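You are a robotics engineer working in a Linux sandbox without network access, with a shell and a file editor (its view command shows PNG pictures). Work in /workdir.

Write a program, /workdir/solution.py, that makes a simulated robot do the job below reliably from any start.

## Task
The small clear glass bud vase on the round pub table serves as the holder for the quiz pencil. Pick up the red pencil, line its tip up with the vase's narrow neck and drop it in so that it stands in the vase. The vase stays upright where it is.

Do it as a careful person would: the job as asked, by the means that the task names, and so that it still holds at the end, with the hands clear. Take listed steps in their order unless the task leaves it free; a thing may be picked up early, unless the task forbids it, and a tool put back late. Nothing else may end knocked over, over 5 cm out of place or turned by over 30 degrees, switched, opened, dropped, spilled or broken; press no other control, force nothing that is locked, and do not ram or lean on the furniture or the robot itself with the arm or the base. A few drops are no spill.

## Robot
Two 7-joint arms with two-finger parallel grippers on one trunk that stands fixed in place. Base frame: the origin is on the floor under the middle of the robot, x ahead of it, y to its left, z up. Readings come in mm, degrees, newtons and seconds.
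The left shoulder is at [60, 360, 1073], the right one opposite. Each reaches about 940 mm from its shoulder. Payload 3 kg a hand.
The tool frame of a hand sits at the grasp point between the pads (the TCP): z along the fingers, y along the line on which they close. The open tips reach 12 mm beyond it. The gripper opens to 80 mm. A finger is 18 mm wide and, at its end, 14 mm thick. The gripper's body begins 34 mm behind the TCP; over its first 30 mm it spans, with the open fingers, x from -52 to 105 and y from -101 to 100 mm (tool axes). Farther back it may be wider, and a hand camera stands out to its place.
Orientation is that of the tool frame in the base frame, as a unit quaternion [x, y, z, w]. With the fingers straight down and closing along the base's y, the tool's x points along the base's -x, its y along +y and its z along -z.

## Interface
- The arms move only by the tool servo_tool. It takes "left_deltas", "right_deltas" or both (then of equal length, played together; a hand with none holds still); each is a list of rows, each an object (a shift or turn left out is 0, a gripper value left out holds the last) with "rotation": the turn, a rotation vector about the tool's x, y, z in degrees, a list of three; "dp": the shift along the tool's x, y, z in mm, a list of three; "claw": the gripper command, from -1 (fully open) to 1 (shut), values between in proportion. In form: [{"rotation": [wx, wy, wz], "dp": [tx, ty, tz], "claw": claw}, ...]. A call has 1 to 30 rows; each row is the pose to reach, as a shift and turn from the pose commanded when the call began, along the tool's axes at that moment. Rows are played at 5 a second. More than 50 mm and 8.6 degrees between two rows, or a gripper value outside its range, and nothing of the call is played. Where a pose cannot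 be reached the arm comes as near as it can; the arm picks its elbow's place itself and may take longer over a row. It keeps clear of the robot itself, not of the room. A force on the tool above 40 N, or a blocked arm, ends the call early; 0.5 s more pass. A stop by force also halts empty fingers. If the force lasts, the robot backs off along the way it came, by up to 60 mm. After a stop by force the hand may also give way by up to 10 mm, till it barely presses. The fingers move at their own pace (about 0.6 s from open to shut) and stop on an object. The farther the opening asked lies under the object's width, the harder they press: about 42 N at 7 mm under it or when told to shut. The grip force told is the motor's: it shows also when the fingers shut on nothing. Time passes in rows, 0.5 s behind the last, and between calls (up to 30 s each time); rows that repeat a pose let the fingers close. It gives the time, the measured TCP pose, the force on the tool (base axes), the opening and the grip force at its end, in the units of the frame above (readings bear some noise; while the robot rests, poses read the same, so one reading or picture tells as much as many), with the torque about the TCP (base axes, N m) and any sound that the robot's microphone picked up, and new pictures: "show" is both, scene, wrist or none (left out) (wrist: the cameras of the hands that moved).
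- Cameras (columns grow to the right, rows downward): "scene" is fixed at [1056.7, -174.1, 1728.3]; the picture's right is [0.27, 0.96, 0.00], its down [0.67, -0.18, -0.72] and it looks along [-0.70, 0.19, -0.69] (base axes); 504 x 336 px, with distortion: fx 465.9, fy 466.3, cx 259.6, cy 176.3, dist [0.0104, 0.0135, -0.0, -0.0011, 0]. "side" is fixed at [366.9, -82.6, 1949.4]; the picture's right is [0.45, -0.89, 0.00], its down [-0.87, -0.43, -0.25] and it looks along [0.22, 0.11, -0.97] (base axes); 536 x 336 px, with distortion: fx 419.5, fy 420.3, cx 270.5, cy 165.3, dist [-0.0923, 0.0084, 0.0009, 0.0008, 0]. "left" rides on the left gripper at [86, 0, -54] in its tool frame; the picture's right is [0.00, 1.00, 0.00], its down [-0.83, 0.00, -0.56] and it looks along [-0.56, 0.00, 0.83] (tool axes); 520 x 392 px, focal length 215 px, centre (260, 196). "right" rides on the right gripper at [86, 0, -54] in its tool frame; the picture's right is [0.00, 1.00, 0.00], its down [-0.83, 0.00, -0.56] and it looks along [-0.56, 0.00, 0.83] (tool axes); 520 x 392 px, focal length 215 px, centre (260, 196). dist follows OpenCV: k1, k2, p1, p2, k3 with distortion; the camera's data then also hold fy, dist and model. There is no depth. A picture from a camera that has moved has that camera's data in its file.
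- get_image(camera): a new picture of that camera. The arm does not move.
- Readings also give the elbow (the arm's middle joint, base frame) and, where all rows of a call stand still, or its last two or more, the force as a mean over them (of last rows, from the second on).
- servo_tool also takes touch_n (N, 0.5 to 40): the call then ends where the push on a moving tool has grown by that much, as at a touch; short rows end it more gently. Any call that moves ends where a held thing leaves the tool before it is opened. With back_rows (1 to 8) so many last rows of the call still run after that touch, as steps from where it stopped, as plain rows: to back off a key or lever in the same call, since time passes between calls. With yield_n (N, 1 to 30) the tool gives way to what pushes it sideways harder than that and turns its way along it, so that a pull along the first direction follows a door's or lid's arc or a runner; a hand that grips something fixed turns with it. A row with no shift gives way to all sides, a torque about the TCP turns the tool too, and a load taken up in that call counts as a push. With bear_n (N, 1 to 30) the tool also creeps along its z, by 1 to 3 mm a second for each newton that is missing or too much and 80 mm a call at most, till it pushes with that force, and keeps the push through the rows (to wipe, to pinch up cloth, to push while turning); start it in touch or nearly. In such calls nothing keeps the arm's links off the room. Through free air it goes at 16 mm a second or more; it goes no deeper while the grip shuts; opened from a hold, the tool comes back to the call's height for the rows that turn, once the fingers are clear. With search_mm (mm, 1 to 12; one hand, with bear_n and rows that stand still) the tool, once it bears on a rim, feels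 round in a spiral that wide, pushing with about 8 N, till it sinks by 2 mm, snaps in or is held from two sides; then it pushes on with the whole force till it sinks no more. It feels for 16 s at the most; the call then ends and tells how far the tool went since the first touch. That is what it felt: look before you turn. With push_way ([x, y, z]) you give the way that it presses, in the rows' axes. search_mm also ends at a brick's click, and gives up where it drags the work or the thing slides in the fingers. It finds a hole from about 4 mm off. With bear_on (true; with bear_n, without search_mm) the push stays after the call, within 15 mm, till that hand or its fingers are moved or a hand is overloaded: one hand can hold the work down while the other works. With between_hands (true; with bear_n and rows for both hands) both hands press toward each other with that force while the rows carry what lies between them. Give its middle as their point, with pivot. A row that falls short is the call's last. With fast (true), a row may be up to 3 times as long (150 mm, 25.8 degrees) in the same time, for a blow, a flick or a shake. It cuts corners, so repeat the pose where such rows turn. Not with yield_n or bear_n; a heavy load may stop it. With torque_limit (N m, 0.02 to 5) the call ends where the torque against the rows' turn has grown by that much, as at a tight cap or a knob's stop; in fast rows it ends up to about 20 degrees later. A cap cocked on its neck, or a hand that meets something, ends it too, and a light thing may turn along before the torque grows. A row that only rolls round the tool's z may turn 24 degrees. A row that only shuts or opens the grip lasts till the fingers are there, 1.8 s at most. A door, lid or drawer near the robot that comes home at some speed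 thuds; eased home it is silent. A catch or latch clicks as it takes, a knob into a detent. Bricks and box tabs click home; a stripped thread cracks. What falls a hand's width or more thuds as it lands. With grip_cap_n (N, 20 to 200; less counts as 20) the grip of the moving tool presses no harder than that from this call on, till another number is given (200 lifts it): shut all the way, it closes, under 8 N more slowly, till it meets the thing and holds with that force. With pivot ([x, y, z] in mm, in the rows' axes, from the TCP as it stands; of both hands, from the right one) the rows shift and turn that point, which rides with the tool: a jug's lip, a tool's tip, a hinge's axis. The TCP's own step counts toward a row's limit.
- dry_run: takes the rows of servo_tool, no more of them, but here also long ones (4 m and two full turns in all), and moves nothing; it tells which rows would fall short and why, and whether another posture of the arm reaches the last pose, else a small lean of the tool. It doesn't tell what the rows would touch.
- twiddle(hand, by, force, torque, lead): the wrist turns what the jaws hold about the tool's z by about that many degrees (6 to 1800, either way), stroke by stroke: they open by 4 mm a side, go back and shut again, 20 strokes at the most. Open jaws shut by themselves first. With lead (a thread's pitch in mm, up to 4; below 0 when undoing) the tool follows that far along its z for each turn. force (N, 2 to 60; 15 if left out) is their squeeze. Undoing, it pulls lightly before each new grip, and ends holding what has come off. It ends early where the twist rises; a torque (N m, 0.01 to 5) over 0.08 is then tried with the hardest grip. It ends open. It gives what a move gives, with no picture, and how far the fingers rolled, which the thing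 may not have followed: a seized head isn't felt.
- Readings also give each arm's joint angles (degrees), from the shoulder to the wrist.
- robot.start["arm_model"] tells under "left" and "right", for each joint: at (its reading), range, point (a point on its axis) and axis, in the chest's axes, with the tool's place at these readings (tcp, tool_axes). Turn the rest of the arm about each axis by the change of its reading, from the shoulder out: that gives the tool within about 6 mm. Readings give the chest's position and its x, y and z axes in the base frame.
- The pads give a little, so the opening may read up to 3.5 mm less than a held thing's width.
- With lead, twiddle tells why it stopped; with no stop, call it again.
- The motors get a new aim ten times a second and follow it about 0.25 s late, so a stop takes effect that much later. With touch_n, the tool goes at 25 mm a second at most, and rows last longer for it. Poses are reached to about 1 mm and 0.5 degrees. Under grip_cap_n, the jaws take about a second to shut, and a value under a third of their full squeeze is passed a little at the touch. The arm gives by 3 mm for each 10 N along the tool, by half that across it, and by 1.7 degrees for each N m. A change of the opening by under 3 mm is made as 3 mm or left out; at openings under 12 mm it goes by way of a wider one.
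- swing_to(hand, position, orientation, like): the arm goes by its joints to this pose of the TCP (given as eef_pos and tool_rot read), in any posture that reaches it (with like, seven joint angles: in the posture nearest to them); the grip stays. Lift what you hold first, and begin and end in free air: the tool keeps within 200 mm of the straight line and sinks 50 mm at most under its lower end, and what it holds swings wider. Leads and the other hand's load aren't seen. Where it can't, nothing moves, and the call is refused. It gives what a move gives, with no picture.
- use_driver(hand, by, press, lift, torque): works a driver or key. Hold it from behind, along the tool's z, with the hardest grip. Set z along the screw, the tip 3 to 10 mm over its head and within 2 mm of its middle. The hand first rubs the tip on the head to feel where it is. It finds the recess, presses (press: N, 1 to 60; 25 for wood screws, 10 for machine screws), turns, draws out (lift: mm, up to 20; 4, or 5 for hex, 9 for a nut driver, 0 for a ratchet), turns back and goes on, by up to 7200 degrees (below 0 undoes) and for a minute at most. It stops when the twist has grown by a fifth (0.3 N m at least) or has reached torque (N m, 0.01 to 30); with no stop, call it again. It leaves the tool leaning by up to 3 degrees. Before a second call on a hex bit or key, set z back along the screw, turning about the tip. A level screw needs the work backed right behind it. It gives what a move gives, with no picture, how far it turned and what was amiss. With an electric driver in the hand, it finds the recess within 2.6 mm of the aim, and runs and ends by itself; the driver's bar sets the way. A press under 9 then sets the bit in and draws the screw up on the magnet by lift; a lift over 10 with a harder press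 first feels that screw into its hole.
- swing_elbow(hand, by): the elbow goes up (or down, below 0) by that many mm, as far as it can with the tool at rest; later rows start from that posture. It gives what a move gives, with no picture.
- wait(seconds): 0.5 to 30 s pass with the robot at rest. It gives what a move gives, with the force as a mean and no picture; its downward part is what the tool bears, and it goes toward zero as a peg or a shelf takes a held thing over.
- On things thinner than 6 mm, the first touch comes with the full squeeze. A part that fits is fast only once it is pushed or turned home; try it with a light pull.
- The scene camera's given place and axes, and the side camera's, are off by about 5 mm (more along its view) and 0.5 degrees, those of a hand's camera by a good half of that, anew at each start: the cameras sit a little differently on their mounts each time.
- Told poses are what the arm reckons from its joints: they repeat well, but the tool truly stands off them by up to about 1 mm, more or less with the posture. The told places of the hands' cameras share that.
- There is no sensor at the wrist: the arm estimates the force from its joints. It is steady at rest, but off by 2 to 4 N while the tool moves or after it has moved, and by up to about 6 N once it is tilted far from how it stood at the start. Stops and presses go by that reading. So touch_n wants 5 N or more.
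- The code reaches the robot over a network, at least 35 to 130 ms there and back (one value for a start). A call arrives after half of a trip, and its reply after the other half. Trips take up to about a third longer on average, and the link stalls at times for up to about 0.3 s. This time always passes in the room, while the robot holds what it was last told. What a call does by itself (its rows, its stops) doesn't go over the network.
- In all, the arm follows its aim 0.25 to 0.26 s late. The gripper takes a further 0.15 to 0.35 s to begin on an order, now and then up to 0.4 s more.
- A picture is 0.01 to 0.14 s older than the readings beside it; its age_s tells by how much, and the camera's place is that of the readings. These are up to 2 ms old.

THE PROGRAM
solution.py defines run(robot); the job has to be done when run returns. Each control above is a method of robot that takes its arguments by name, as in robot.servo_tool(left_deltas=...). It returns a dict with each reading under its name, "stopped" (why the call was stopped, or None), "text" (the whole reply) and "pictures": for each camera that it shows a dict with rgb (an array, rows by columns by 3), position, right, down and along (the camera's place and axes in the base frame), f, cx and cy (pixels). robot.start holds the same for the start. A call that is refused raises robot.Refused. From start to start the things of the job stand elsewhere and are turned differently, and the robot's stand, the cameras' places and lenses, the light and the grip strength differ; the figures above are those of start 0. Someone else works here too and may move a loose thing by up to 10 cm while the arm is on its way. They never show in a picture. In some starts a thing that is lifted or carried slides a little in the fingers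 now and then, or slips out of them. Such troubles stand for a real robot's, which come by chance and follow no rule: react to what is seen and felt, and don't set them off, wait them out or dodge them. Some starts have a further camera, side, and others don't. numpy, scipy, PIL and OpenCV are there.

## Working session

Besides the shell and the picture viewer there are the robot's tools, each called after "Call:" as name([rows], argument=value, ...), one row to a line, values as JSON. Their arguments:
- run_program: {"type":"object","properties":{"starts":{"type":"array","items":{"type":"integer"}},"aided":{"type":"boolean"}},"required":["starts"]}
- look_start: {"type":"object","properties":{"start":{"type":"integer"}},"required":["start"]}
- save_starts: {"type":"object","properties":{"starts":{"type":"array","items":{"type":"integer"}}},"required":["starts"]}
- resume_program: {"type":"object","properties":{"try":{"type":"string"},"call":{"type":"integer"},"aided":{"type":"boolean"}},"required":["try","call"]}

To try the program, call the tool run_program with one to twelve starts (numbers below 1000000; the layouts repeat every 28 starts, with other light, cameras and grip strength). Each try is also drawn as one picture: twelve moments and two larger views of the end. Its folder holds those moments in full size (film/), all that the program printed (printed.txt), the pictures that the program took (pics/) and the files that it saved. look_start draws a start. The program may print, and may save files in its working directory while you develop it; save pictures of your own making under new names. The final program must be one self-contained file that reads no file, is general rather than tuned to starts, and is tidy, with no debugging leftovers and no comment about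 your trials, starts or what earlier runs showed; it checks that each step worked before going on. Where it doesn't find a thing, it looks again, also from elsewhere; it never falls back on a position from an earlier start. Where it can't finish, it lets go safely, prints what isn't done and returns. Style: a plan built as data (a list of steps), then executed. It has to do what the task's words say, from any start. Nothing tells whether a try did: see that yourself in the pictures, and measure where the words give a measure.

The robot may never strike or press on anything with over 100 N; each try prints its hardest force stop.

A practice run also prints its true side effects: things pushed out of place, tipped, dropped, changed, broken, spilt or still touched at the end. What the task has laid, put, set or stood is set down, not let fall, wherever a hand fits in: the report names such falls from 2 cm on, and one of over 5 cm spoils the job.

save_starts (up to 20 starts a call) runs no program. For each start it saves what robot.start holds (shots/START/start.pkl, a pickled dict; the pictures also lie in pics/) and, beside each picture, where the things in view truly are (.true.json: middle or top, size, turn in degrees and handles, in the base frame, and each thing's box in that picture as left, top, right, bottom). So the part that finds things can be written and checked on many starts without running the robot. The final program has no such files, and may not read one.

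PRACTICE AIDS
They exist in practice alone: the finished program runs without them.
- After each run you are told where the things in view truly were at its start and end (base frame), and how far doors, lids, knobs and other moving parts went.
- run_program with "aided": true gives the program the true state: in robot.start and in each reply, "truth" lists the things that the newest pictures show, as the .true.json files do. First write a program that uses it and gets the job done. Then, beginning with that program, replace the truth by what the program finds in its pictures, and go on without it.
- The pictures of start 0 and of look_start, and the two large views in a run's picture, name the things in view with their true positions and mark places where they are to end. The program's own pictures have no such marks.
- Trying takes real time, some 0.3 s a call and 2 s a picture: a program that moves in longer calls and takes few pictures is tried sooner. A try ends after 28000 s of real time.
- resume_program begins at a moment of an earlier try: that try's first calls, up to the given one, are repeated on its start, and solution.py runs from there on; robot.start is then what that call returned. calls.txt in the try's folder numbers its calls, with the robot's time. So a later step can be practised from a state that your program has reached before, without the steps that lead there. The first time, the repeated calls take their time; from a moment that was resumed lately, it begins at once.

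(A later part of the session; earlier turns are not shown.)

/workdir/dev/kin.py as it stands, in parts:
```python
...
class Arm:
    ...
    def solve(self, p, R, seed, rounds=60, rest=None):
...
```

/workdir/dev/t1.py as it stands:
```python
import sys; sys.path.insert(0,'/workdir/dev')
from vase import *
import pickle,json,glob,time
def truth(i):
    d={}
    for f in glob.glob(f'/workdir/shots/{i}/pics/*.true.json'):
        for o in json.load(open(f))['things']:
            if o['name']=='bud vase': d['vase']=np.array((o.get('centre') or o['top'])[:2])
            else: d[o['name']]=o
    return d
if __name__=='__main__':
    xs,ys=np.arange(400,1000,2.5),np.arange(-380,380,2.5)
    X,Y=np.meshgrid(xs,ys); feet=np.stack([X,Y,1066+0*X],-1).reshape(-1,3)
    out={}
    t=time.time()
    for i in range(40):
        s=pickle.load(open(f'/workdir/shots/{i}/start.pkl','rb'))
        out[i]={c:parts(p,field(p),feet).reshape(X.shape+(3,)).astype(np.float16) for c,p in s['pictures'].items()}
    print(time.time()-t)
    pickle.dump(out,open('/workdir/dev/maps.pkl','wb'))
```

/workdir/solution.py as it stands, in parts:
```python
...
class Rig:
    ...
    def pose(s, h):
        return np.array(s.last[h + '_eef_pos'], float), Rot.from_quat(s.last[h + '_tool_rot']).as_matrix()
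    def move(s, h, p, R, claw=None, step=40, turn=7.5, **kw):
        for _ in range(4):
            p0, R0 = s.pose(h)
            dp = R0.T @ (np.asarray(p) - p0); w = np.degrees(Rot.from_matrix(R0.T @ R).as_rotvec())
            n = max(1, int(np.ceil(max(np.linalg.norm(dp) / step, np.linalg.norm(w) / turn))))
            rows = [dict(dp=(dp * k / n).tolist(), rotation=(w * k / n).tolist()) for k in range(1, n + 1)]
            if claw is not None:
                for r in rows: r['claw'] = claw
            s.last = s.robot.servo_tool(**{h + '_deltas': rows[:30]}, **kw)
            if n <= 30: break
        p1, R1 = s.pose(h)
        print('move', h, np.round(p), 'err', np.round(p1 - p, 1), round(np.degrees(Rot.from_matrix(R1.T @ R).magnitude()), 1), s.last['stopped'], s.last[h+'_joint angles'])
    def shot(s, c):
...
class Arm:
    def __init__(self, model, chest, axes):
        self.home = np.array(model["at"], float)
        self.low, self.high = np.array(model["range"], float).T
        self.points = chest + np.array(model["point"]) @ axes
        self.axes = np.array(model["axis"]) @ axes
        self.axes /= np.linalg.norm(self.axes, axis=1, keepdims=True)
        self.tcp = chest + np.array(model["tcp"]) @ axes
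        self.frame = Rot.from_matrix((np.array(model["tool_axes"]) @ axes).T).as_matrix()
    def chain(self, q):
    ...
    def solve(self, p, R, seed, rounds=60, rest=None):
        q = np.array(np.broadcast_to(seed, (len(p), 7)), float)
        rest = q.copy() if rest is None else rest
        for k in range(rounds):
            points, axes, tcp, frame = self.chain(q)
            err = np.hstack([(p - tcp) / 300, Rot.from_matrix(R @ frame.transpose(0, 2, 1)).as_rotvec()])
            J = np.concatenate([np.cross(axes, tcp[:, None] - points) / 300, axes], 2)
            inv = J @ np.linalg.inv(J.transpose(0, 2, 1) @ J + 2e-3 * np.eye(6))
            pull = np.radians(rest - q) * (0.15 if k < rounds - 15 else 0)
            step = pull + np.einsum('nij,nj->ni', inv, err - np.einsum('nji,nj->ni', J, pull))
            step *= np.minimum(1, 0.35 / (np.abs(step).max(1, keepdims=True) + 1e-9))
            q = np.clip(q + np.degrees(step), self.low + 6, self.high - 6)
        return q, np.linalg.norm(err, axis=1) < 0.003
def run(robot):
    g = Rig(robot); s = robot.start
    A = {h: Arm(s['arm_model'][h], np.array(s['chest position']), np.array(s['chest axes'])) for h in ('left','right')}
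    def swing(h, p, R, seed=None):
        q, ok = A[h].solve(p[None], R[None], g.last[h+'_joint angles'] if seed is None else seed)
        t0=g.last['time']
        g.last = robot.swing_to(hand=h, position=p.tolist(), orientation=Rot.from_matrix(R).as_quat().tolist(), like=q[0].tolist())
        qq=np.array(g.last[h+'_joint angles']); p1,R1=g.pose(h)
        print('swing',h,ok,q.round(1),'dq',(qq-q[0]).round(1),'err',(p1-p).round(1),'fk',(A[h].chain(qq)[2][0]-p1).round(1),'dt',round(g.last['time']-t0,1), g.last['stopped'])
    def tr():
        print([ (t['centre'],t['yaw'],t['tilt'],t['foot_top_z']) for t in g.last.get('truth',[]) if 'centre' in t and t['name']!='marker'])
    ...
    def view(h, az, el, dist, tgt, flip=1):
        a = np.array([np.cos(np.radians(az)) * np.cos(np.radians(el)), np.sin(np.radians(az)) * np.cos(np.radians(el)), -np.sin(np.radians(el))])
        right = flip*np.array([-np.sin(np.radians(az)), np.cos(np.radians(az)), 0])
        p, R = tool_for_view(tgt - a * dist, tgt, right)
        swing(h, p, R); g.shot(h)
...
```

View /workdir/dev/a.png

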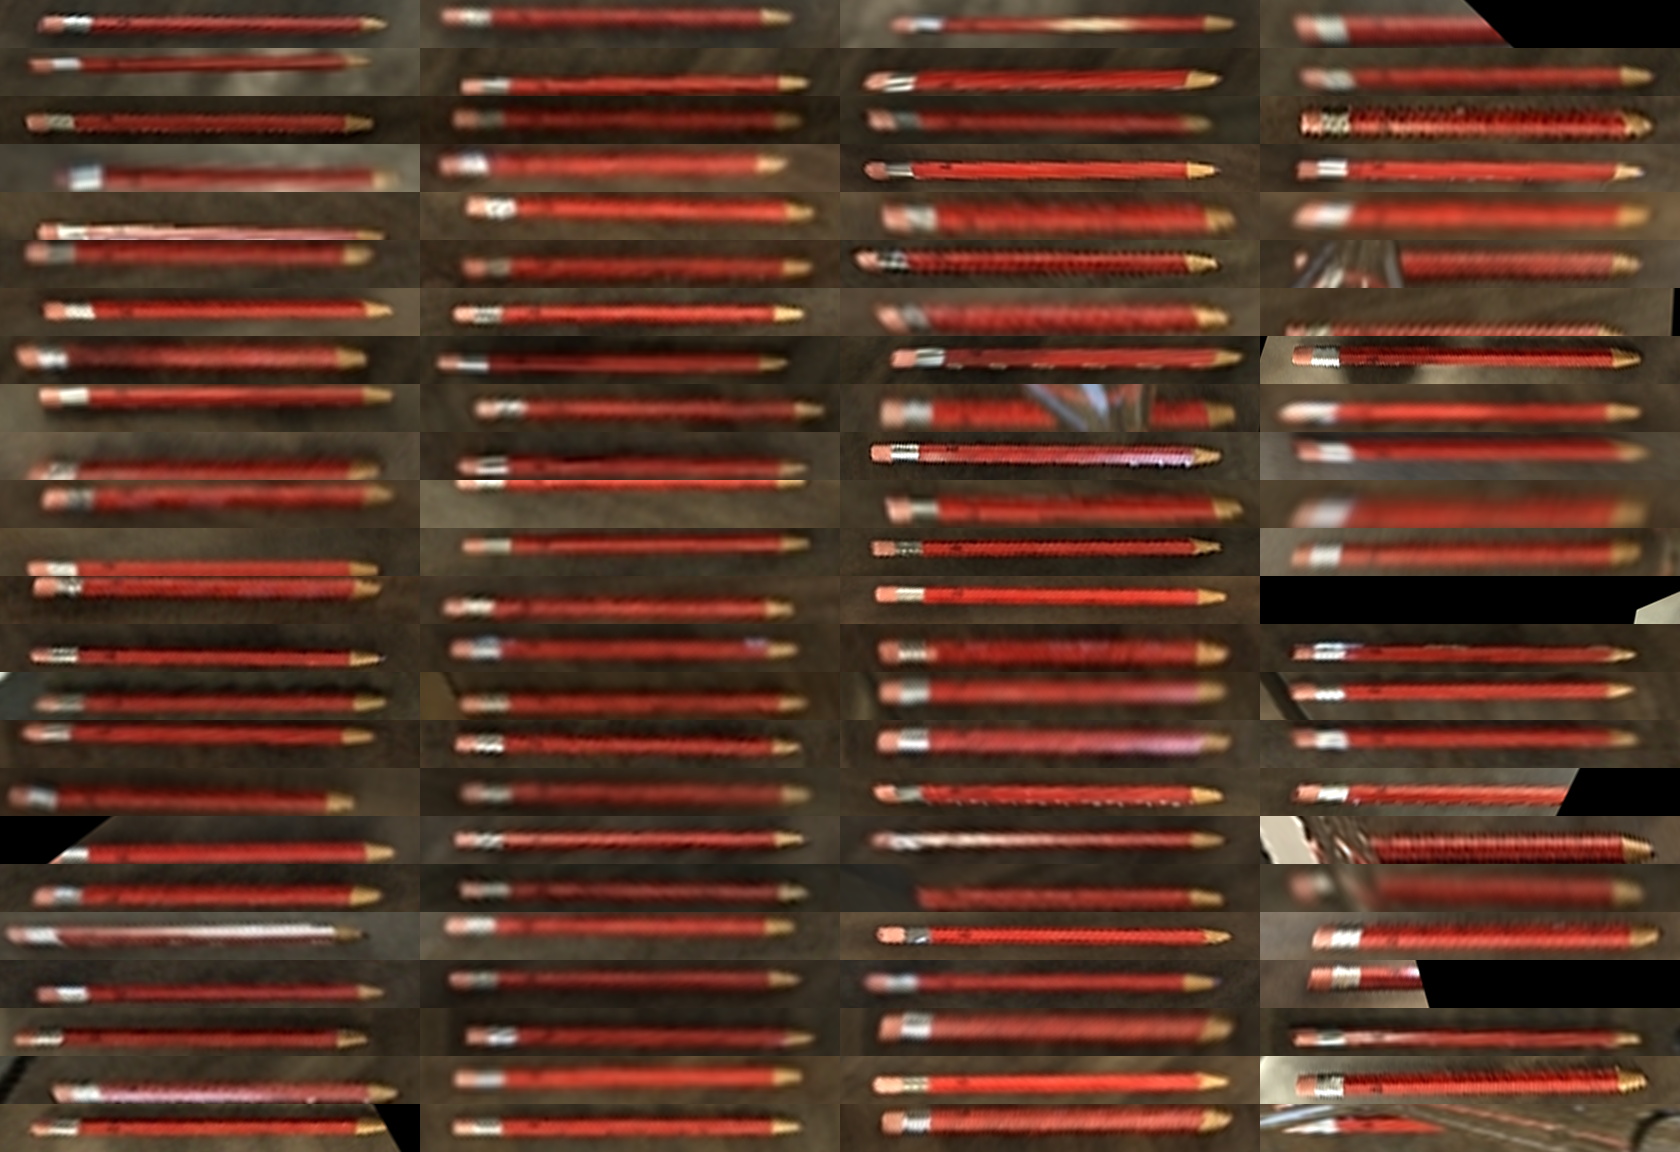

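```bash
cd /workdir/dev; cat > p_head.py <<'E'
"""Stand the red pencil, tip down, in the glass bud vase.

One hand takes the pencil by its eraser end, turns it upright and lowers it through
the neck. The other hand's camera watches tip and lip from two sides, so the errors
of the camera's mount cancel out of the offset between them.
Lengths are in mm and angles in degrees, in the robot's base frame.
"""
import itertools
from collections import namedtuple

import cv2
import numpy as np
from scipy.spatial.transform import Rotation

UP = np.array([0.0, 0.0, 1.0])
HANDS = ("left", "right")
OTHER = {"left": "right", "right": "left"}
SIDE = {"left": 1.0, "right": -1.0}

# The pencil, in mm from its middle toward its tip.
ERASER_END, RED_FROM, RED_TO, TIP_END = -86.0, -64.0, 68.0, 86.0
PENCIL_RADIUS = 3.8

# The vase: (height, outer radius) of its wall, its lip and its inner floor.
VASE_WALL = np.array([(2, 22.5), (10, 27), (20, 30.5), (30, 31.8), (40, 31), (50, 27.5), (60, 21.5),
                      (70, 14), (80, 9.3), (90, 8.3), (120, 8.3), (130, 8.8), (140, 10.3), (150, 12)])
LIP_HEIGHT, LIP_RADIUS, VASE_FLOOR = 149.0, 11.0, 12.0

Pencil = namedtuple("Pencil", "middle toward_tip")
Pose = namedtuple("Pose", "position axes")


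class Setback(Exception):
    """A step did not work out; the job is taken up again from a fresh look."""


# ---------------------------------------------------------------- geometry

def unit(v):
    v = np.asarray(v, float)
    return v / np.linalg.norm(v, axis=-1, keepdims=True)


def level(azimuth):
    a = np.radians(azimuth)
    return np.stack([np.cos(a), np.sin(a), np.zeros_like(a)], -1)


def turn(axis, degrees):
    return Rotation.from_rotvec(unit(axis) * degrees, degrees=True).as_matrix()


def angle(a, b):
    return np.degrees(np.arccos(np.clip(np.sum(unit(a) * unit(b), -1), -1, 1)))


def point_on(pencil, along):
    return pencil.middle + np.multiply.outer(along, pencil.toward_tip)


def meet(origins, directions):
    """The point nearest to all rays, and the widest miss."""
    across = [np.eye(3) - np.outer(d, d) for d in unit(directions)]
    point = np.linalg.solve(sum(across) + 1e-9 * np.eye(3), sum(a @ o for a, o in zip(across, origins)))
    return point, max(np.linalg.norm(a @ (point - o)) for a, o in zip(across, origins))


# ---------------------------------------------------------------- pictures

class View:
    """A picture, its camera, and the maps that the finders read from it."""

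    def __init__(self, picture, on_hand):
        self.rgb = picture["rgb"].astype(np.float32)
        self.eye = np.array(picture["position"], float)
        self.axes = np.array([picture["right"], picture["down"], picture["along"]], float)
        self.focal = np.array([picture["f"], picture.get("fy", picture["f"])])
        self.centre = np.array([picture["cx"], picture["cy"]])
        self.dist = np.array(picture.get("dist", np.zeros(5)), float)
        self.on_hand = on_hand
        self.slack = 5.0 if on_hand else 10.0
        r, g, b = cv2.GaussianBlur(self.rgb, (0, 0), 0.7).transpose(2, 0, 1)
        self.red = (r - g - 0.7 * np.maximum(g - b, 0)) / (r + 15)
        self.yellow = (g - b) / (g + 15)

    def project(self, points):
        local = (points - self.eye) @ self.axes.T
        depth = np.maximum(local[..., 2], 1e-3)
        x, y = np.clip(local[..., 0] / depth, -1.5, 1.5), np.clip(local[..., 1] / depth, -1.5, 1.5)
        k1, k2, p1, p2, k3 = self.dist
        r2 = x * x + y * y
        gain = 1 + r2 * (k1 + r2 * (k2 + r2 * k3))
        bent = np.stack([x * gain + 2 * p1 * x * y + p2 * (r2 + 2 * x * x),
                         y * gain + 2 * p2 * x * y + p1 * (r2 + 2 * y * y)], -1)
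        return self.centre + self.focal * bent

    def ray(self, pixel):
        flat = ((pixel - self.centre) / self.focal).reshape(1, 1, 2)
        return unit(np.append(cv2.undistortPoints(flat, np.eye(3), self.dist), 1) @ self.axes)

    def sample(self, image, points):
        """The image's values at points of the room; 0 outside the picture."""
        at = self.project(points).astype(np.float32)
        values = cv2.remap(image, at.reshape(-1, at.shape[-2], 2), None, cv2.INTER_LINEAR)
        return values.reshape(at.shape[:-1] + image.shape[2:])

E
cat > p_pencil.py <<'E'

# ---------------------------------------------------------------- finding the pencil

def red_strokes(view):
    """The end rays of each long, thin, red patch of the picture."""
    relief = cv2.morphologyEx(view.red, cv2.MORPH_TOPHAT, np.ones((19, 19), np.uint8))
    count, labels, stats, _ = cv2.connectedComponentsWithStats(((relief > 0.17) & (view.red > 0.2)).astype(np.uint8))
    strokes = []
    for label in np.flatnonzero(stats[1:, cv2.CC_STAT_AREA] > 30) + 1:
        pixels = np.argwhere(labels == label)[:, ::-1].astype(float)
        middle = pixels.mean(0)
        _, spread, directions = np.linalg.svd(pixels - middle, full_matrices=False)
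        along = (pixels - middle) @ directions[0]
        if spread[0] > 5 * spread[1] and np.ptp(along) > 18:
            strokes.append([view.ray(middle + end * directions[0]) for end in (along.min(), along.max())])
    return strokes


def shaft_redness(view, points, across):
    """How much redder the picture is along a line than on both sides of it."""
    red = [view.sample(view.red, points + across * offset) for offset in (0, -10, 10)]
    return np.clip(red[0] - np.maximum(red[1], red[2]), 0, 0.4).mean(-1)


def fit_lying(view, guess, slack):
    """The pencil on the table near a guess, as one picture shows it, and how well it fits."""
    across = np.cross(UP, guess.toward_tip)
    shifts = np.arange(-slack, slack + 0.1, 0.5)
    lean = np.arange(-4, 4.1, 0.5) / 60
    along = np.arange(RED_FROM, RED_TO, 3.0)
    offsets = shifts[:, None, None] + lean[:, None] * along
    points = point_on(guess, along) + offsets[..., None] * across
    fit = sum(view.sample(view.red, points + across * o).mean(-1) * w
              for o, w in ((-9, -1.5), (-2.5, 1), (0, 1), (2.5, 1), (9, -1.5)))
    i, j = np.unravel_index(np.argmax(fit), fit.shape)
    line = Pencil(guess.middle + shifts[i] * across, unit(guess.toward_tip + lean[j] * across))
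    shifts = np.arange(-slack - 12, slack + 12.1, 0.5)

    def mean(image, start, stop):
        return view.sample(image, point_on(line, shifts[:, None] + np.linspace(start, stop, 6))).mean(1)

    ends = (mean(view.red, RED_FROM + 1, RED_FROM + 10) - mean(view.red, RED_FROM - 10, RED_FROM - 1)
            + mean(view.red, RED_TO - 10, RED_TO - 1) - mean(view.red, RED_TO + 1, RED_TO + 10))
    pencil = Pencil(point_on(line, shifts[np.argmax(ends)]), line.toward_tip)
    return pencil, shaft_redness(view, point_on(pencil, along), across)


def tip_vote(view, pencil):
    """Above 0 where yellow wood and pink eraser lie at the ends that the pencil's direction says."""
    def mean(image, start, stop):
        return view.sample(image, point_on(pencil, np.linspace(start, stop, 6))[None]).mean()

    wood = mean(view.yellow, RED_TO + 3, RED_TO + 9) - mean(view.yellow, RED_FROM - 9, RED_FROM - 3)
    pink = mean(view.red, RED_FROM - 19, RED_FROM - 15) - mean(view.red, RED_TO + 15, RED_TO + 19)
    return wood + pink


def find_pencil(views, table=None):
    """The lying pencil that most pictures agree on, or None."""
    strokes = [(view, ends) for view in views for ends in red_strokes(view)]
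    best, best_score = None, 0.45
    for (a, ends_a), (b, ends_b) in itertools.combinations(strokes, 2):
        if np.linalg.norm(a.eye - b.eye) < 100:
            continue
        for paired in (ends_b, ends_b[::-1]):
            (p, miss_p), (q, miss_q) = [meet([a.eye, b.eye], rays) for rays in zip(ends_a, paired)]
            height = (p[2] + q[2]) / 2 if table is None else table + PENCIL_RADIUS
            if (max(miss_p, miss_q) > 10 or not 110 < np.linalg.norm(q - p) < 170
                    or max(abs(p[2] - height), abs(q[2] - height)) > 20 or height > min(a.eye[2], b.eye[2])):
                continue
            p[2] = q[2] = height
            guess = Pencil((p + q) / 2, unit(q - p))
            if best is not None and np.linalg.norm(guess.middle - best[0].middle) < 6:
                continue
            fits = [(view, *fit_lying(view, guess, view.slack + 3)) for view in views]
            fits = [fit for fit in fits if fit[2] > 0.14]
            score = sum(fit[2] for fit in fits)
            if score > best_score:
                best, best_score = (guess, fits), score
                best = (guess, fits)
    return best
E
cat > t4.py <<'E'
exec(open('/workdir/dev/p_head.py').read()+open('/workdir/dev/p_pencil.py').read().replace('best[0].middle','best[0].middle'))
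from t1 import truth
import pickle,time
for i in range(40):
    s=pickle.load(open(f'/workdir/shots/{i}/start.pkl','rb')); t=truth(i)['pencil']
    t0=time.time()
    views=[View(p,c in HANDS) for c,p in s['pictures'].items()]
    r=find_pencil(views)
    if r is None: print(i,'NONE',[len(red_strokes(v)) for v in views]); continue
    g,fits=r
    sg=np.sign(g.toward_tip@level(t['yaw']))
    print(i,(g.middle-t['centre']).round(),round(angle(sg*g.toward_tip,level(t['yaw'])),1),[len(red_strokes(v)) for v in views],[round(float(f[2]),2) for f in fits],[round(float(sg*tip_vote(f[0],f[1])),2) for f in fits],round(time.time()-t0,1))
E
python3 t4.py
```

```text
0 [-1. -2. 10.] 0.1 [1, 1, 0, 1] [0.4, 0.29, 0.4] [0.44, 0.46, 0.27] 0.1
1 [-7.  1. -9.] 0.6 [1, 1, 1, 1] [0.4, 0.4, 0.4, 0.4] [0.42, 0.2, 0.27, 0.31] 0.3
2 [ 3. -3.  1.] 0.2 [1, 1, 1, 1] [0.4, 0.34, 0.4, 0.39] [0.32, 0.28, 0.41, 0.28] 0.1
3 [-1. 10.  0.] 0.2 [1, 1, 2, 1] [0.36, 0.4, 0.4, 0.33] [0.32, 0.34, 0.41, 0.32] 0.3
4 [-4. -8.  2.] 0.3 [1, 1, 2, 1] [0.2, 0.33, 0.29, 0.39] [0.37, 0.38, 0.37, 0.29] 0.2
5 [ 4. -0. -3.] 0.3 [1, 1, 1, 1] [0.37, 0.2, 0.4, 0.38] [0.29, 0.22, 0.33, 0.28] 0.2
6 [-3.  6. -6.] 0.7 [1, 1, 2, 1] [0.4, 0.21, 0.27, 0.4] [0.36, 0.38, 0.36, 0.27] 0.1
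7 [ 7. -3.  3.] 0.7 [1, 1, 1, 1] [0.3, 0.4, 0.4, 0.4] [0.35, 0.51, 0.5, 0.39] 0.2
8 [-6. -7. 10.] 0.3 [1, 1, 1, 1] [0.4, 0.39, 0.24, 0.37] [0.35, 0.28, 0.46, 0.28] 0.1
9 [ 6.  6. -1.] 0.0 [1, 1, 1, 1] [0.38, 0.4, 0.39, 0.4] [0.31, 0.39, 0.34, 0.3] 0.1
10 [ -9. -11.  12.] 0.9 [1, 1, 1, 1] [0.37, 0.2, 0.39, 0.4] [0.36, 0.38, 0.41, 0.34] 0.1
11 [ 0. -4.  1.] 0.8 [1, 1, 1, 1] [0.4, 0.37, 0.4, 0.4] [0.37, 0.44, 0.36, 0.29] 0.2
12 [ 1.  0. 10.] 0.1 [1, 0, 1, 1] [0.4, 0.4, 0.37] [0.42, 0.4, 0.26] 0.1
13 [-1.  4.  1.] 0.6 [1, 1, 1, 1] [0.4, 0.4, 0.3, 0.4] [0.28, 0.43, 0.32, 0.38] 0.1
14 [ 3.  2. -1.] 0.3 [1, 1, 1, 1] [0.4, 0.4, 0.37, 0.39] [0.35, 0.39, 0.35, 0.23] 0.1
15 [ 4. -4.  4.] 0.5 [1, 1, 1, 1] [0.4, 0.4, 0.25, 0.4] [0.35, 0.43, 0.33, 0.37] 0.1
16 [-1. -8.  2.] 0.3 [1, 1, 1, 1] [0.39, 0.34, 0.4, 0.37] [0.44, -0.23, 0.4, 0.28] 0.2
17 [-10.  -1.   0.] 0.7 [1, 1, 1, 1] [0.4, 0.27, 0.22, 0.39] [0.2, 0.32, 0.28, 0.28] 0.2
18 [-6.  2.  2.] 0.2 [1, 1, 2, 1] [0.4, 0.23, 0.39, 0.39] [0.47, 0.2, 0.12, 0.26] 0.2
19 [-1. -8.  3.] 1.1 [1, 1, 2, 1] [0.27, 0.4, 0.4, 0.4] [0.33, 0.44, 0.34, 0.36] 0.1
20 [-2.  1.  5.] 0.3 [1, 0, 1, 1] [0.4, 0.39, 0.4] [0.35, 0.4, 0.32] 0.1
21 [7. 5. 4.] 0.3 [1, 1, 1, 1] [0.4, 0.35, 0.15, 0.4] [0.27, 0.39, 0.4, 0.41] 0.2
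22 [ 4. -3.  1.] 0.3 [1, 1, 1, 1] [0.28, 0.4, 0.4, 0.4] [0.28, 0.43, 0.18, 0.31] 0.1
23 [6. 1. 2.] 0.2 [1, 0, 2, 1] [0.4, 0.16, 0.27, 0.4] [0.36, 0.25, 0.35, 0.28] 0.1
24 [-1. -1. -8.] 1.4 [1, 1, 1, 1] [0.4, 0.4, 0.4, 0.4] [0.36, 0.33, 0.27, 0.27] 0.2
25 [-7.  6.  6.] 0.0 [1, 1, 2, 1] [0.34, 0.37, 0.4, 0.4] [0.23, 0.32, 0.47, 0.3] 0.2
26 [ 6. -5.  3.] 0.6 [1, 1, 1, 1] [0.4, 0.4, 0.26, 0.4] [0.34, 0.37, 0.32, 0.26] 0.2
27 [ 3.  5. 10.] 0.0 [1, 0, 2, 1] [0.4, 0.38] [0.34, 0.29] 0.1
28 [-3.  1. 12.] 0.2 [1, 1, 1, 1] [0.4, 0.35, 0.39, 0.36] [0.42, 0.38, 0.34, 0.25] 0.1
29 [-5.  0. -8.] 0.8 [1, 1, 2, 1] [0.39, 0.4, 0.4, 0.4] [0.3, 0.2, 0.25, 0.21] 0.2
30 [ -1. -10.   5.] 0.6 [1, 1, 1, 1] [0.38, 0.4, 0.4, 0.4] [0.36, 0.44, 0.42, 0.31] 0.3
31 [-1. 14. -7.] 0.2 [1, 1, 1, 1] [0.4, 0.4, 0.4, 0.4] [0.28, 0.29, 0.31, 0.3] 0.3
32 [ 0. -6.  1.] 0.5 [1, 2, 2, 1] [0.38, 0.36, 0.4, 0.4] [0.25, 0.39, 0.39, 0.32] 0.2
33 [-6.  7.  7.] 0.2 [1, 1, 1, 1] [0.39, 0.22, 0.4, 0.4] [0.39, 0.09, 0.44, 0.26] 0.2
34 [-0.  4.  7.] 1.5 [1, 0, 1, 1] [0.39, 0.21, 0.27] [0.32, 0.11, 0.18] 0.1
35 [ 7. -5.  4.] 0.3 [1, 1, 1, 1] [0.4, 0.4, 0.4, 0.34] [0.28, 0.45, 0.46, 0.25] 0.1
36 [-5. -2.  0.] 0.1 [0, 1, 1, 1] [0.4, 0.29, 0.4] [0.38, 0.31, 0.33] 0.1
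37 [ 8.  2. -2.] 1.2 [1, 1, 2, 1] [0.4, 0.39, 0.39, 0.4] [0.29, 0.3, 0.31, 0.25] 0.2
38 [-6. -8.  9.] 0.5 [1, 1, 2, 1] [0.38, 0.4, 0.4, 0.4] [0.35, 0.3, 0.35, 0.29] 0.2
39 [ 7. -8. -4.] 0.8 [1, 1, 1, 1] [0.4, 0.4, 0.4, 0.4] [0.33, 0.39, 0.34, 0.29] 0.2
```

```bash
cd /workdir/dev; cat > p_pencil.py <<'E'

# ---------------------------------------------------------------- finding the pencil

def red_strokes(view):
    """The end rays of each long, thin, red patch of the picture."""
    relief = cv2.morphologyEx(view.red, cv2.MORPH_TOPHAT, np.ones((19, 19), np.uint8))
    mask = ((relief > 0.17) & (view.red > 0.2)).astype(np.uint8)
    _, labels, stats, _ = cv2.connectedComponentsWithStats(mask)
    strokes = []
    for label in np.flatnonzero(stats[1:, cv2.CC_STAT_AREA] > 30) + 1:
        pixels = np.argwhere(labels == label)[:, ::-1].astype(float)
        middle = pixels.mean(0)
        _, spread, directions = np.linalg.svd(pixels - middle, full_matrices=False)
        along = (pixels - middle) @ directions[0]
        if spread[0] > 5 * spread[1] and np.ptp(along) > 18:
            strokes.append([view.ray(middle + end * directions[0]) for end in (along.min(), along.max())])
    return strokes


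def redness(view, points, across):
    """How much redder the picture is along lines of points than on both sides of them."""
    red = [view.sample(view.red, points + across * offset) for offset in (0, -10, 10)]
    return np.clip(red[0] - np.maximum(red[1], red[2]), 0, 0.4).mean(-1)


def fit_shaft(view, guess, across, along, slack, lean):
    """Shift and lean a guess sideways till it lies on the picture's red line."""
    shifts = np.arange(-slack, slack + 0.1, 0.5)
    slopes = np.radians(np.arange(-lean, lean + 0.1, 0.5))
    offsets = shifts[:, None, None] + slopes[:, None] * (along - along.mean())
    points = point_on(guess, along) + offsets[..., None] * across
    fit = sum(weight * view.sample(view.red, points + across * offset).mean(-1)
              for offset, weight in ((-8, -1.5), (-2.5, 1), (0, 1), (2.5, 1), (8, -1.5)))
    i, j = np.unravel_index(np.argmax(fit), fit.shape)
    return Pencil(guess.middle + (shifts[i] - slopes[j] * along.mean()) * across,
                  unit(guess.toward_tip + slopes[j] * across))


def fit_ends(view, line, slack, ends):
    """Slide a pencil along itself till its red paint ends where the picture's does."""
    shifts = np.arange(-slack, slack + 0.1, 0.5)[:, None]
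    reach = np.linspace(0.5, 8, 8)
    step = sum(view.sample(view.red, point_on(line, shifts + end - np.sign(end) * reach)).mean(1)
               - view.sample(view.red, point_on(line, shifts + end + np.sign(end) * reach)).mean(1)
               for end in ends)
    return Pencil(point_on(line, shifts[np.argmax(step), 0]), line.toward_tip), step.max() / len(ends)


def tip_vote(view, pencil):
    """Above 0 where yellow wood and pink eraser lie at the ends that the pencil's direction says."""
    def mean(image, start, stop):
        return view.sample(image, point_on(pencil, np.linspace(start, stop, 6))[None]).mean()

    wood = mean(view.yellow, RED_TO + 3, RED_TO + 9) - mean(view.yellow, RED_FROM - 9, RED_FROM - 3)
    pink = mean(view.red, RED_FROM - 19, RED_FROM - 15) - mean(view.red, RED_TO + 15, RED_TO + 19)
    return wood + pink


def lying_guesses(views, table):
    """Level lines of the shaft's length on which red strokes of two pictures agree."""
    strokes = [(view, ends) for view in views for ends in red_strokes(view)]
    guesses = []
    for (a, ends_a), (b, ends_b) in itertools.combinations(strokes, 2):
        for paired in (ends_b, ends_b[::-1]) if np.linalg.norm(a.eye - b.eye) > 100 else ():
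            (p, miss_p), (q, miss_q) = [meet([a.eye, b.eye], rays) for rays in zip(ends_a, paired)]
            height = (p[2] + q[2]) / 2 if table is None else table + PENCIL_RADIUS
            if (max(miss_p, miss_q) < 10 and 110 < np.linalg.norm(q - p) < 170
                    and max(abs(p[2] - height), abs(q[2] - height)) < 20 and height < min(a.eye[2], b.eye[2])):
                p[2] = q[2] = height
                if all(np.linalg.norm((p + q) / 2 - known.middle) > 10 for known in guesses):
                    guesses.append(Pencil((p + q) / 2, unit(q - p)))
    return guesses


def find_pencil(views, table):
    """The lying pencil that the pictures agree on best, or None. The table's height may be unknown."""
    along = np.arange(RED_FROM, RED_TO, 3.0)
    best, best_score = None, 0.45
    for guess in lying_guesses(views, table):
        across = np.cross(UP, guess.toward_tip)
        seen, score, vote = [], 0.0, 0.0
        for view in views:
            line = fit_shaft(view, guess, across, along, 16, 4)
            line, ends = fit_ends(view, line, 24, (RED_FROM, RED_TO))
            red = redness(view, point_on(line, along), across)
            if red > 0.15:
                score += red
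                vote += np.clip(tip_vote(view, line), -0.3, 0.3)
                seen.append((view, line, np.clip(ends, 0.02, 0.3) / view.slack ** 2))
        if score > best_score and abs(vote) > 0.15:
            centres = [point_on(line, (RED_FROM + RED_TO) / 2) - view.eye for view, line, _ in seen]
            weights = [weight for _, _, weight in seen]
            centre, _ = meet([view.eye for view, _, _ in seen], centres, weights)
            if table is not None:
                centre[2] = table + PENCIL_RADIUS
            toward_tip = np.sign(vote) * unit(np.average([line.toward_tip for _, line, _ in seen], 0, weights))
            best, best_score = Pencil(centre - toward_tip * (RED_FROM + RED_TO) / 2, toward_tip), score
    return best


def recheck_pencil(view, pencil, grip_at):
    """The lying pencil as a hand just above it sees it, or None if it is not there."""
    across = np.cross(UP, pencil.toward_tip)
    along = np.arange(RED_FROM + 2, RED_TO - 2, 2.0)
    along = along[view.shows(point_on(pencil, along))]
    if len(along) < 12:
        return None
    line = fit_shaft(view, pencil, across, along, 12, 5)
    if redness(view, point_on(line, along), across) < 0.15:
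        return None
    line, step = fit_ends(view, line, 14, (RED_FROM if grip_at < 0 else RED_TO,))
    return line if step > 0.15 else None


def find_held(views, guess, pivot, axis):
    """The pencil in the fingers, from pictures of two sides; it may have swivelled in the grip."""
    along = np.arange(-10, RED_TO - 2, 2.0)

    def sideways(view, line):
        return unit(np.cross(line.toward_tip, line.middle - view.eye))

    def match(view, line):
        across = sideways(view, line)
        return redness(view, point_on(line, along) + np.arange(-8, 8.1, 2)[:, None, None] * across, across).max()

    swivels = [Pencil(pivot + turn(axis, a) @ (guess.middle - pivot), turn(axis, a) @ guess.toward_tip)
               for a in sorted(np.arange(-100, 100.1, 2), key=abs)]
    line = max(swivels, key=lambda line: sum(np.sqrt(match(view, line)) for view in views))
    for slack, lean in ((10, 5), (3, 1.5)):
        fits = [fit_shaft(view, line, sideways(view, line), along, slack, lean) for view in views]
        if min(redness(v, point_on(fit, along), sideways(v, fit)) for v, fit in zip(views, fits)) < 0.08:
            return None
        fits = [fit_ends(view, fit, 22, (RED_TO,))[0] for view, fit in zip(views, fits)]
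        toward_tip = unit(np.cross(*[sideways(view, fit) for view, fit in zip(views, fits)]))
        toward_tip *= np.sign(toward_tip @ line.toward_tip)
        end, miss = meet([v.eye for v in views], [point_on(fit, RED_TO) - v.eye for v, fit in zip(views, fits)])
        line = Pencil(end - RED_TO * toward_tip, toward_tip)
    return line if miss < 5 else None

E
cat > p_vase.py <<'E'

# ---------------------------------------------------------------- finding the vase

def line_field(view):
    """Per pixel, how clearly a line or edge runs there, and which way (as a doubled angle)."""
    grey = cv2.GaussianBlur(np.log(view.rgb.mean(2) + 12), (0, 0), 1.0)
    gy, gx = np.gradient(grey)
    (gxy, gxx), gyy = np.gradient(gx), np.gradient(gy, axis=0)
    energy = gx * gx + gy * gy + 2.5 * (gxx * gxx + gyy * gyy + 2 * gxy * gxy)
    field = np.dstack([gx * gx - gy * gy + 2.5 * (gxx * gxx - gyy * gyy), 2 * gx * gy + 5 * gxy * (gxx + gyy)])
    around = cv2.GaussianBlur(np.sqrt(energy), (0, 0), 6)
    field /= (energy + 2 * around ** 2 + 0.012 ** 2)[..., None]
    return field - cv2.GaussianBlur(field, (0, 0), 8)


def outline_match(view, field, feet):
    """How well the picture shows the bulb, the neck and the lip of a vase at each of these places."""
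    def match(points, normals):
        values = view.sample(field, points)
        nx, ny = normals @ view.axes[0], normals @ view.axes[1]
        return (values[..., 0] * (nx * nx - ny * ny) + values[..., 1] * 2 * nx * ny) / (nx * nx + ny * ny + 1e-9)

    to_eye = view.eye - feet
    bearing = np.degrees(np.arctan2(to_eye[:, 1:2], to_eye[:, :1]))
    parts = []
    for heights in (np.arange(4, 80, 5.0), np.arange(82, 138, 8.0)):
        radii = np.interp(heights, *VASE_WALL.T)
        slopes = (np.interp(heights + 3, *VASE_WALL.T) - np.interp(heights - 3, *VASE_WALL.T)) / 6
        cosine = (radii + slopes * (to_eye[:, 2:] - heights)) / np.hypot(to_eye[:, :1], to_eye[:, 1:2])
        aside = np.degrees(np.arccos(np.clip(cosine, -1, 1)))
        sides = [match(feet[:, None] + out * radii[:, None] + UP * heights[:, None], out - UP * slopes[:, None])
                 for out in (level(bearing + aside), level(bearing - aside))]
        parts.append(((sides[0] + sides[1]) * (np.abs(cosine) < 1)).mean(1) / 2)
    out = level(np.arange(0, 360, 15.0))
    lip = feet[:, None] + UP * LIP_HEIGHT + out * LIP_RADIUS
    parts.append(match(lip, np.cross(lip - view.eye, np.cross(UP, out))).mean(1))
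    return np.stack(parts, 1)


def vase_evidence(view, grid):
    """A map over the table of how much this picture speaks for a vase standing there."""
    field = line_field(view)
    parts = np.vstack([outline_match(view, field, feet) for feet in np.array_split(grid.reshape(-1, 3), 12)])
    evidence = np.maximum(parts @ (0.25, 0.25, 0.5), 0).reshape(grid.shape[:2]).astype(np.float32) ** 2
    width = 2 * round(view.slack / GRID_STEP) + 1
    return cv2.dilate(evidence, cv2.getStructuringElement(cv2.MORPH_ELLIPSE, (width, width)))


def fit_lip(view, guess, slack):
    """The ray to the middle of the vase's lip near a guess, and how clearly the vase shows there."""
    sight = unit(guess - view.eye)
    across = unit(np.cross(sight, UP))
    steps = np.arange(-slack, slack + 0.1, 0.5)
    lips = (guess + steps[:, None, None] * across + steps[:, None] * np.cross(across, sight)).reshape(-1, 3)
    match = outline_match(view, line_field(view), lips - UP * LIP_HEIGHT) @ (0.15, 0.25, 0.6)
    return lips[np.argmax(match)] - view.eye, match.max()


def find_lip(views, guess, slack):
    """The middle of the vase's lip from close pictures of two sides, or None."""
    fits = [fit_lip(view, guess, slack) for view in views]
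    lip, miss = meet([view.eye for view in views], [ray for ray, _ in fits])
    return lip if miss < 4 and min(match for _, match in fits) > 0.16 else None

E
python3 - <<'E'
s=open('p_head.py').read()
s=s.replace('''def meet(origins, directions):
    """The point nearest to all rays, and the widest miss."""
    across = [np.eye(3) - np.outer(d, d) for d in unit(directions)]
    point = np.linalg.solve(sum(across) + 1e-9 * np.eye(3), sum(a @ o for a, o in zip(across, origins)))
    return point, max(np.linalg.norm(a @ (point - o)) for a, o in zip(across, origins))
''','''def meet(origins, directions, weights=None):
    """The point nearest to all rays, and the widest miss."""
    across = np.array([np.eye(3) - np.outer(d, d) for d in unit(directions)])
    pulls = np.einsum("nij,nj->ni", across, origins)
    point = np.linalg.lstsq(np.average(across, 0, weights), np.average(pulls, 0, weights), rcond=None)[0]
    return point, np.linalg.norm(across @ point - pulls, axis=1).max()


def blend(start, end, share):
    """The pose that lies this share of the way from one pose to another; also for arrays of poses."""
    twist = Rotation.from_matrix(end.axes @ np.swapaxes(start.axes, -1, -2)).as_rotvec()
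    return Pose(start.position + share * (end.position - start.position),
                Rotation.from_rotvec(share * twist).as_matrix() @ start.axes)


def raised(pose, height):
    return Pose(pose.position + UP * height, pose.axes)


def in_hand(pose, pencil):
    return Pencil((pencil.middle - pose.position) @ pose.axes, pencil.toward_tip @ pose.axes)


def in_room(pose, held):
    return Pencil(pose.position + pose.axes @ held.middle, pose.axes @ held.toward_tip)


def holding(held, pencil, jaws):
    """The tool's poses that put a held pencil at a place, with the jaws closing along these directions."""
    def triad(toward_tip, jaws):
        normal = unit(np.cross(toward_tip, jaws))
        return np.stack(np.broadcast_arrays(toward_tip, np.cross(normal, toward_tip), normal), -1)

    axes = triad(pencil.toward_tip, jaws) @ triad(held.toward_tip, np.array([0.0, 1.0, 0.0])).T
    return Pose(pencil.middle - axes @ held.middle, axes)
''')
s=s.replace('''    def sample(self''','''    def shows(self, points):
        """Whether the points lie in the picture, clear of the gripper's body."""
        size = np.array(self.rgb.shape[1::-1]) * (1, 0.85 if self.on_hand else 1)
        at = self.project(points)
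        return np.all((at > 4) & (at < size - 4), -1)

    def sample(self''')
s=s.replace('''        values = cv2.remap(image, at.reshape(-1, at.shape[-2], 2), None, cv2.INTER_LINEAR)''','''        values = cv2.remap(image, at.reshape(-1, at.shape[-2], 2), None, cv2.INTER_LINEAR)''')
s=s.replace('''Pencil = namedtuple''','''# The hand, in its tool frame: its camera, and balls (x, y, z, radius) that cover it.
CAMERA_PLACE = np.array([86.0, 0.0, -54.0])
CAMERA_AXES = np.array([[0, 1, 0], [-0.8275, 0, -0.5615], [-0.5615, 0, 0.8275]])
HAND_BALLS = np.array([(0, y, -62, 31) for y in (-76, -38, 0, 38, 76)]
                      + [(-36, 0, -54, 25), (86, 0, -54, 26), (50, 0, -70, 20), (0, -60, -125, 45),
                         (0, 60, -125, 45), (0, 0, -130, 52), (0, 0, -180, 56), (0, 0, -225, 56)], float)
FINGER_REACH, FINGER_HALF_WIDTH = 12.5, 9.0
FULL_OPENING, PICK_OPENING = 80.0, 30.0

GRIP_AT = -64.0         # where the fingers take the pencil for the vase
APPROACH = 30.0         # height of the last look before the fingers go down to the table
HOVER = 26.0            # height of the tip over the lip while it is lined up
LAST_DROP = 7.0         # what is left for the pencil to fall when the fingers open
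GRID_STEP = 3.0
ATTEMPTS = 7

Pencil = namedtuple''')
s=s.replace('''Pose = namedtuple("Pose", "position axes")''','''Pose = namedtuple("Pose", "position axes")
Visit = namedtuple("Visit", "hand grip_at held poses joints")  # a way from above down to the table''')
open('p_head.py','w').write(s)
E
cat > p_arm.py <<'E'

# ---------------------------------------------------------------- the arms

class Arm:
    """Kinematics of one arm, for arrays of postures."""

    def __init__(self, model, chest, chest_axes):
        self.start = np.array(model["at"], float)
        self.low, self.high = np.array(model["range"], float).T + ((7,), (-7,))
        self.low[3] = 34  # short of the stretched elbow
        self.points = chest + np.array(model["point"]) @ chest_axes
        self.axes = unit(np.array(model["axis"]) @ chest_axes)
        self.tool = Pose(chest + np.array(model["tcp"]) @ chest_axes,
                         Rotation.from_matrix((np.array(model["tool_axes"]) @ chest_axes).T).as_matrix())

    def chain(self, joints):
        """The joints' places and axes, and the tool's pose."""
        turned, shift = np.tile(np.eye(3), (len(joints), 1, 1)), np.zeros((len(joints), 3))
        points, axes = [], []
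        for point, axis, by in zip(self.points, self.axes, np.radians(joints - self.start).T):
            points.append(turned @ point + shift)
            axes.append(turned @ axis)
            turned = turned @ Rotation.from_rotvec(by[:, None] * axis).as_matrix()
            shift = points[-1] - turned @ point
        tool = Pose(turned @ self.tool.position + shift, turned @ self.tool.axes)
        return np.stack(points, 1), np.stack(axes, 1), tool

    def solve(self, goal, seeds, rounds=50):
        """Postures near the seeds that reach the goals, and which of them do."""
        joints = np.array(np.broadcast_to(seeds, (len(goal.position), 7)), float)
        for left in range(rounds, 0, -1):
            points, axes, tool = self.chain(joints)
            error = np.hstack([(goal.position - tool.position) / 300,
                               Rotation.from_matrix(goal.axes @ tool.axes.transpose(0, 2, 1)).as_rotvec()])
            motion = np.concatenate([np.cross(axes, tool.position[:, None] - points) / 300, axes], 2)
            inverse = motion @ np.linalg.inv(motion.transpose(0, 2, 1) @ motion + 2e-3 * np.eye(6))
            ease = np.radians(self.start - joints) * (0.1, 0, 0.1, 0, 0, 0, 0) * (left > 15)
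            step = ease + np.einsum("nij,nj->ni", inverse, error - np.einsum("nji,nj->ni", motion, ease))
            step *= np.minimum(1, 0.4 / (np.abs(step).max(1, keepdims=True) + 1e-9))
            joints = np.clip(joints + np.degrees(step), self.low, self.high)
        return joints, np.linalg.norm(error, axis=1) < 0.003

    def follow(self, poses, rolls=(-110, 0, 110)):
        """Postures along ways of poses, tried from several rolls of the wrist.

        Gives which way each result belongs to, and its postures (way, pose, joint).
        """
        count = len(poses[0].position)
        ways = np.tile(np.arange(count), len(rolls))
        joints = np.repeat([[*self.start[:6], roll - 20] for roll in rolls], count, 0)
        trail = np.zeros((len(ways), 0, 7))
        for k, pose in enumerate(poses):
            solved, good = self.solve(Pose(pose.position[ways], pose.axes[ways]), joints, 14 if k else 50)
            if k:
                good &= np.abs(solved - joints).max(1) < 35
            ways, joints = ways[good], solved[good]
            trail = np.concatenate([trail[good], joints[:, None]], 1)
            if not len(ways):
                return ways, np.zeros((0, len(poses), 7))
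        return ways, trail

    def strain(self, joints):
        """Grows as postures near the joints' limits."""
        return np.sum((2 * (joints - self.low) / (self.high - self.low) - 1) ** 6, -1)

    def balls(self, joints, opening, held=None):
        """Balls (x, y, z, radius) that cover the arm: links, then the hand, then fingers and pencil."""
        points, axes, tool = self.chain(joints)
        shoulder, elbow, wrist = points[:, 1], points[:, 3], points[:, 5]
        links = ([(shoulder + share * (elbow - shoulder), 75) for share in (0.3, 0.65, 1)]
                 + [(elbow + share * (wrist - elbow), 70) for share in (0.2, 0.4, 0.6, 0.8, 1)]
                 + [(wrist + axes[:, 5] * aside, 58) for aside in (-65, 65)])
        local = [*HAND_BALLS] + [(0, side * (opening / 2 + out), z, radius)
                                 for side in (-1, 1) for out, z, radius in ((7, 2, 12), (14, -20, 16))]
        if held is not None:
            local += [(*point, 8) for point in point_on(held, np.linspace(ERASER_END, TIP_END, 10))]
        local = np.array(local)
        centres = np.concatenate([np.stack([centre for centre, _ in links], 1),
                                  tool.position[:, None] + local[:, :3] @ tool.axes.transpose(0, 2, 1)], 1)
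        radii = np.concatenate([[radius for _, radius in links], local[:, 3]])
        return np.concatenate([centres, np.broadcast_to(radii[:, None], centres.shape[:2] + (1,))], 2)


FOREARM_ON, BODY = slice(4, None), slice(4, 10 + len(HAND_BALLS))
FINGERS_ON = slice(10 + len(HAND_BALLS), None)


def gap(balls, others):
    """For each posture's balls, the least distance to a set of other balls."""
    least = np.full(len(balls), np.inf)
    for other in others.reshape(-1, 4):
        least = np.minimum(least, (np.linalg.norm(balls[..., :3] - other[:3], axis=2) - balls[..., 3]).min(1) - other[3])
    return least


def lowest(balls):
    return (balls[..., 2] - balls[..., 3]).min(1)


class Rig:
    """The robot: its readings, its pictures and its moves."""

    def __init__(self, robot):
        self.robot, self.now = robot, robot.start
        chest, chest_axes = np.array(self.now["chest position"]), np.array(self.now["chest axes"])
        self.arms = {hand: Arm(self.now["arm_model"][hand], chest, chest_axes) for hand in HANDS}
        self.fixed_cameras = [name for name in self.now["pictures"] if name not in HANDS]
        self.held = dict.fromkeys(HANDS)
        self.free_height = min(self.pose(hand).position[2] for hand in HANDS) - 40
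        self.rest = {hand: self.rest_posture(hand) for hand in HANDS}
        self.random = np.random.default_rng(0)

    def rest_posture(self, hand):
        arm = self.arms[hand]
        place = arm.points[0] + (350, 0, 310)
        return arm.solve(Pose(place[None], np.diag([-1.0, 1.0, -1.0])[None]), arm.start)[0][0]

    def pose(self, hand):
        return Pose(np.array(self.now[hand + "_eef_pos"], float),
                    Rotation.from_quat(self.now[hand + "_tool_rot"]).as_matrix())

    def joints(self, hand):
        return np.array(self.now[hand + "_joint angles"], float)

    def opening(self, hand):
        return self.now[hand + "_width"]

    def balls(self, hand, joints=None):
        joints = self.joints(hand) if joints is None else joints
        return self.arms[hand].balls(joints.reshape(-1, 7), self.opening(hand), self.held[hand])

    def look(self, camera):
        return View(self.robot.get_image(camera=camera)["pictures"][camera], camera in HANDS)

    def servo(self, hand, rows, **options):
        self.now = self.robot.servo_tool(**{hand + "_deltas": rows}, **options)

    def grip(self, hand, opening):
        self.servo(hand, [{"claw": 1 - 2 * opening / FULL_OPENING}] * 3)

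    def glide(self, hand, goal, step=25.0, touch=None):
        """Go straight to a pose, in rows of this length. Tells whether a touch ended the move."""
        here = self.pose(hand)
        shift = (goal.position - here.position) @ here.axes
        twist = Rotation.from_matrix(here.axes.T @ goal.axes).as_rotvec(degrees=True)
        count = int(np.clip(np.ceil(max(np.linalg.norm(shift) / step, np.linalg.norm(twist) / 4)), 2, 30))
        rows = [{"dp": (shift * k / count).tolist(), "rotation": (twist * k / count).tolist()}
                for k in range(1, count + 1)]
        self.servo(hand, rows, **({"touch_n": touch} if touch else {}))
        if not touch and np.linalg.norm(self.pose(hand).position - goal.position) > 6:
            raise Setback(f"the {hand} hand fell short of its goal ({self.now['stopped']})")
        return bool(self.now["stopped"])

    def swing_room(self, hand, joints):
        """The room to spare in these postures: above all that stands on the table, and off the other arm."""
        balls = self.balls(hand, joints)
        over_table = np.where(balls[..., :1] > 300, balls, np.inf * np.eye(4)[2].clip(1e-9) * 0 + (0, 0, 1e4, 0))
        return np.minimum(lowest(over_table) - self.free_height, gap(balls, self.balls(OTHER[hand])) - 15)

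    def route(self, hand, goal):
        """Postures to pass on a clear way to a goal, or None."""
        arm, start = self.arms[hand], self.joints(hand)
        shares = np.linspace(0, 1, 14)[:, None]
        needed = min(0, *self.swing_room(hand, np.array([start, goal]))) - 2

        def clear(a, b):
            joints = a[:, None] + shares * (b - a)[:, None]
            return self.swing_room(hand, joints).reshape(len(joints), -1).min(1) > needed

        if clear(start[None], goal[None])[0]:
            return [goal]
        for spread in (8, 16, 30):
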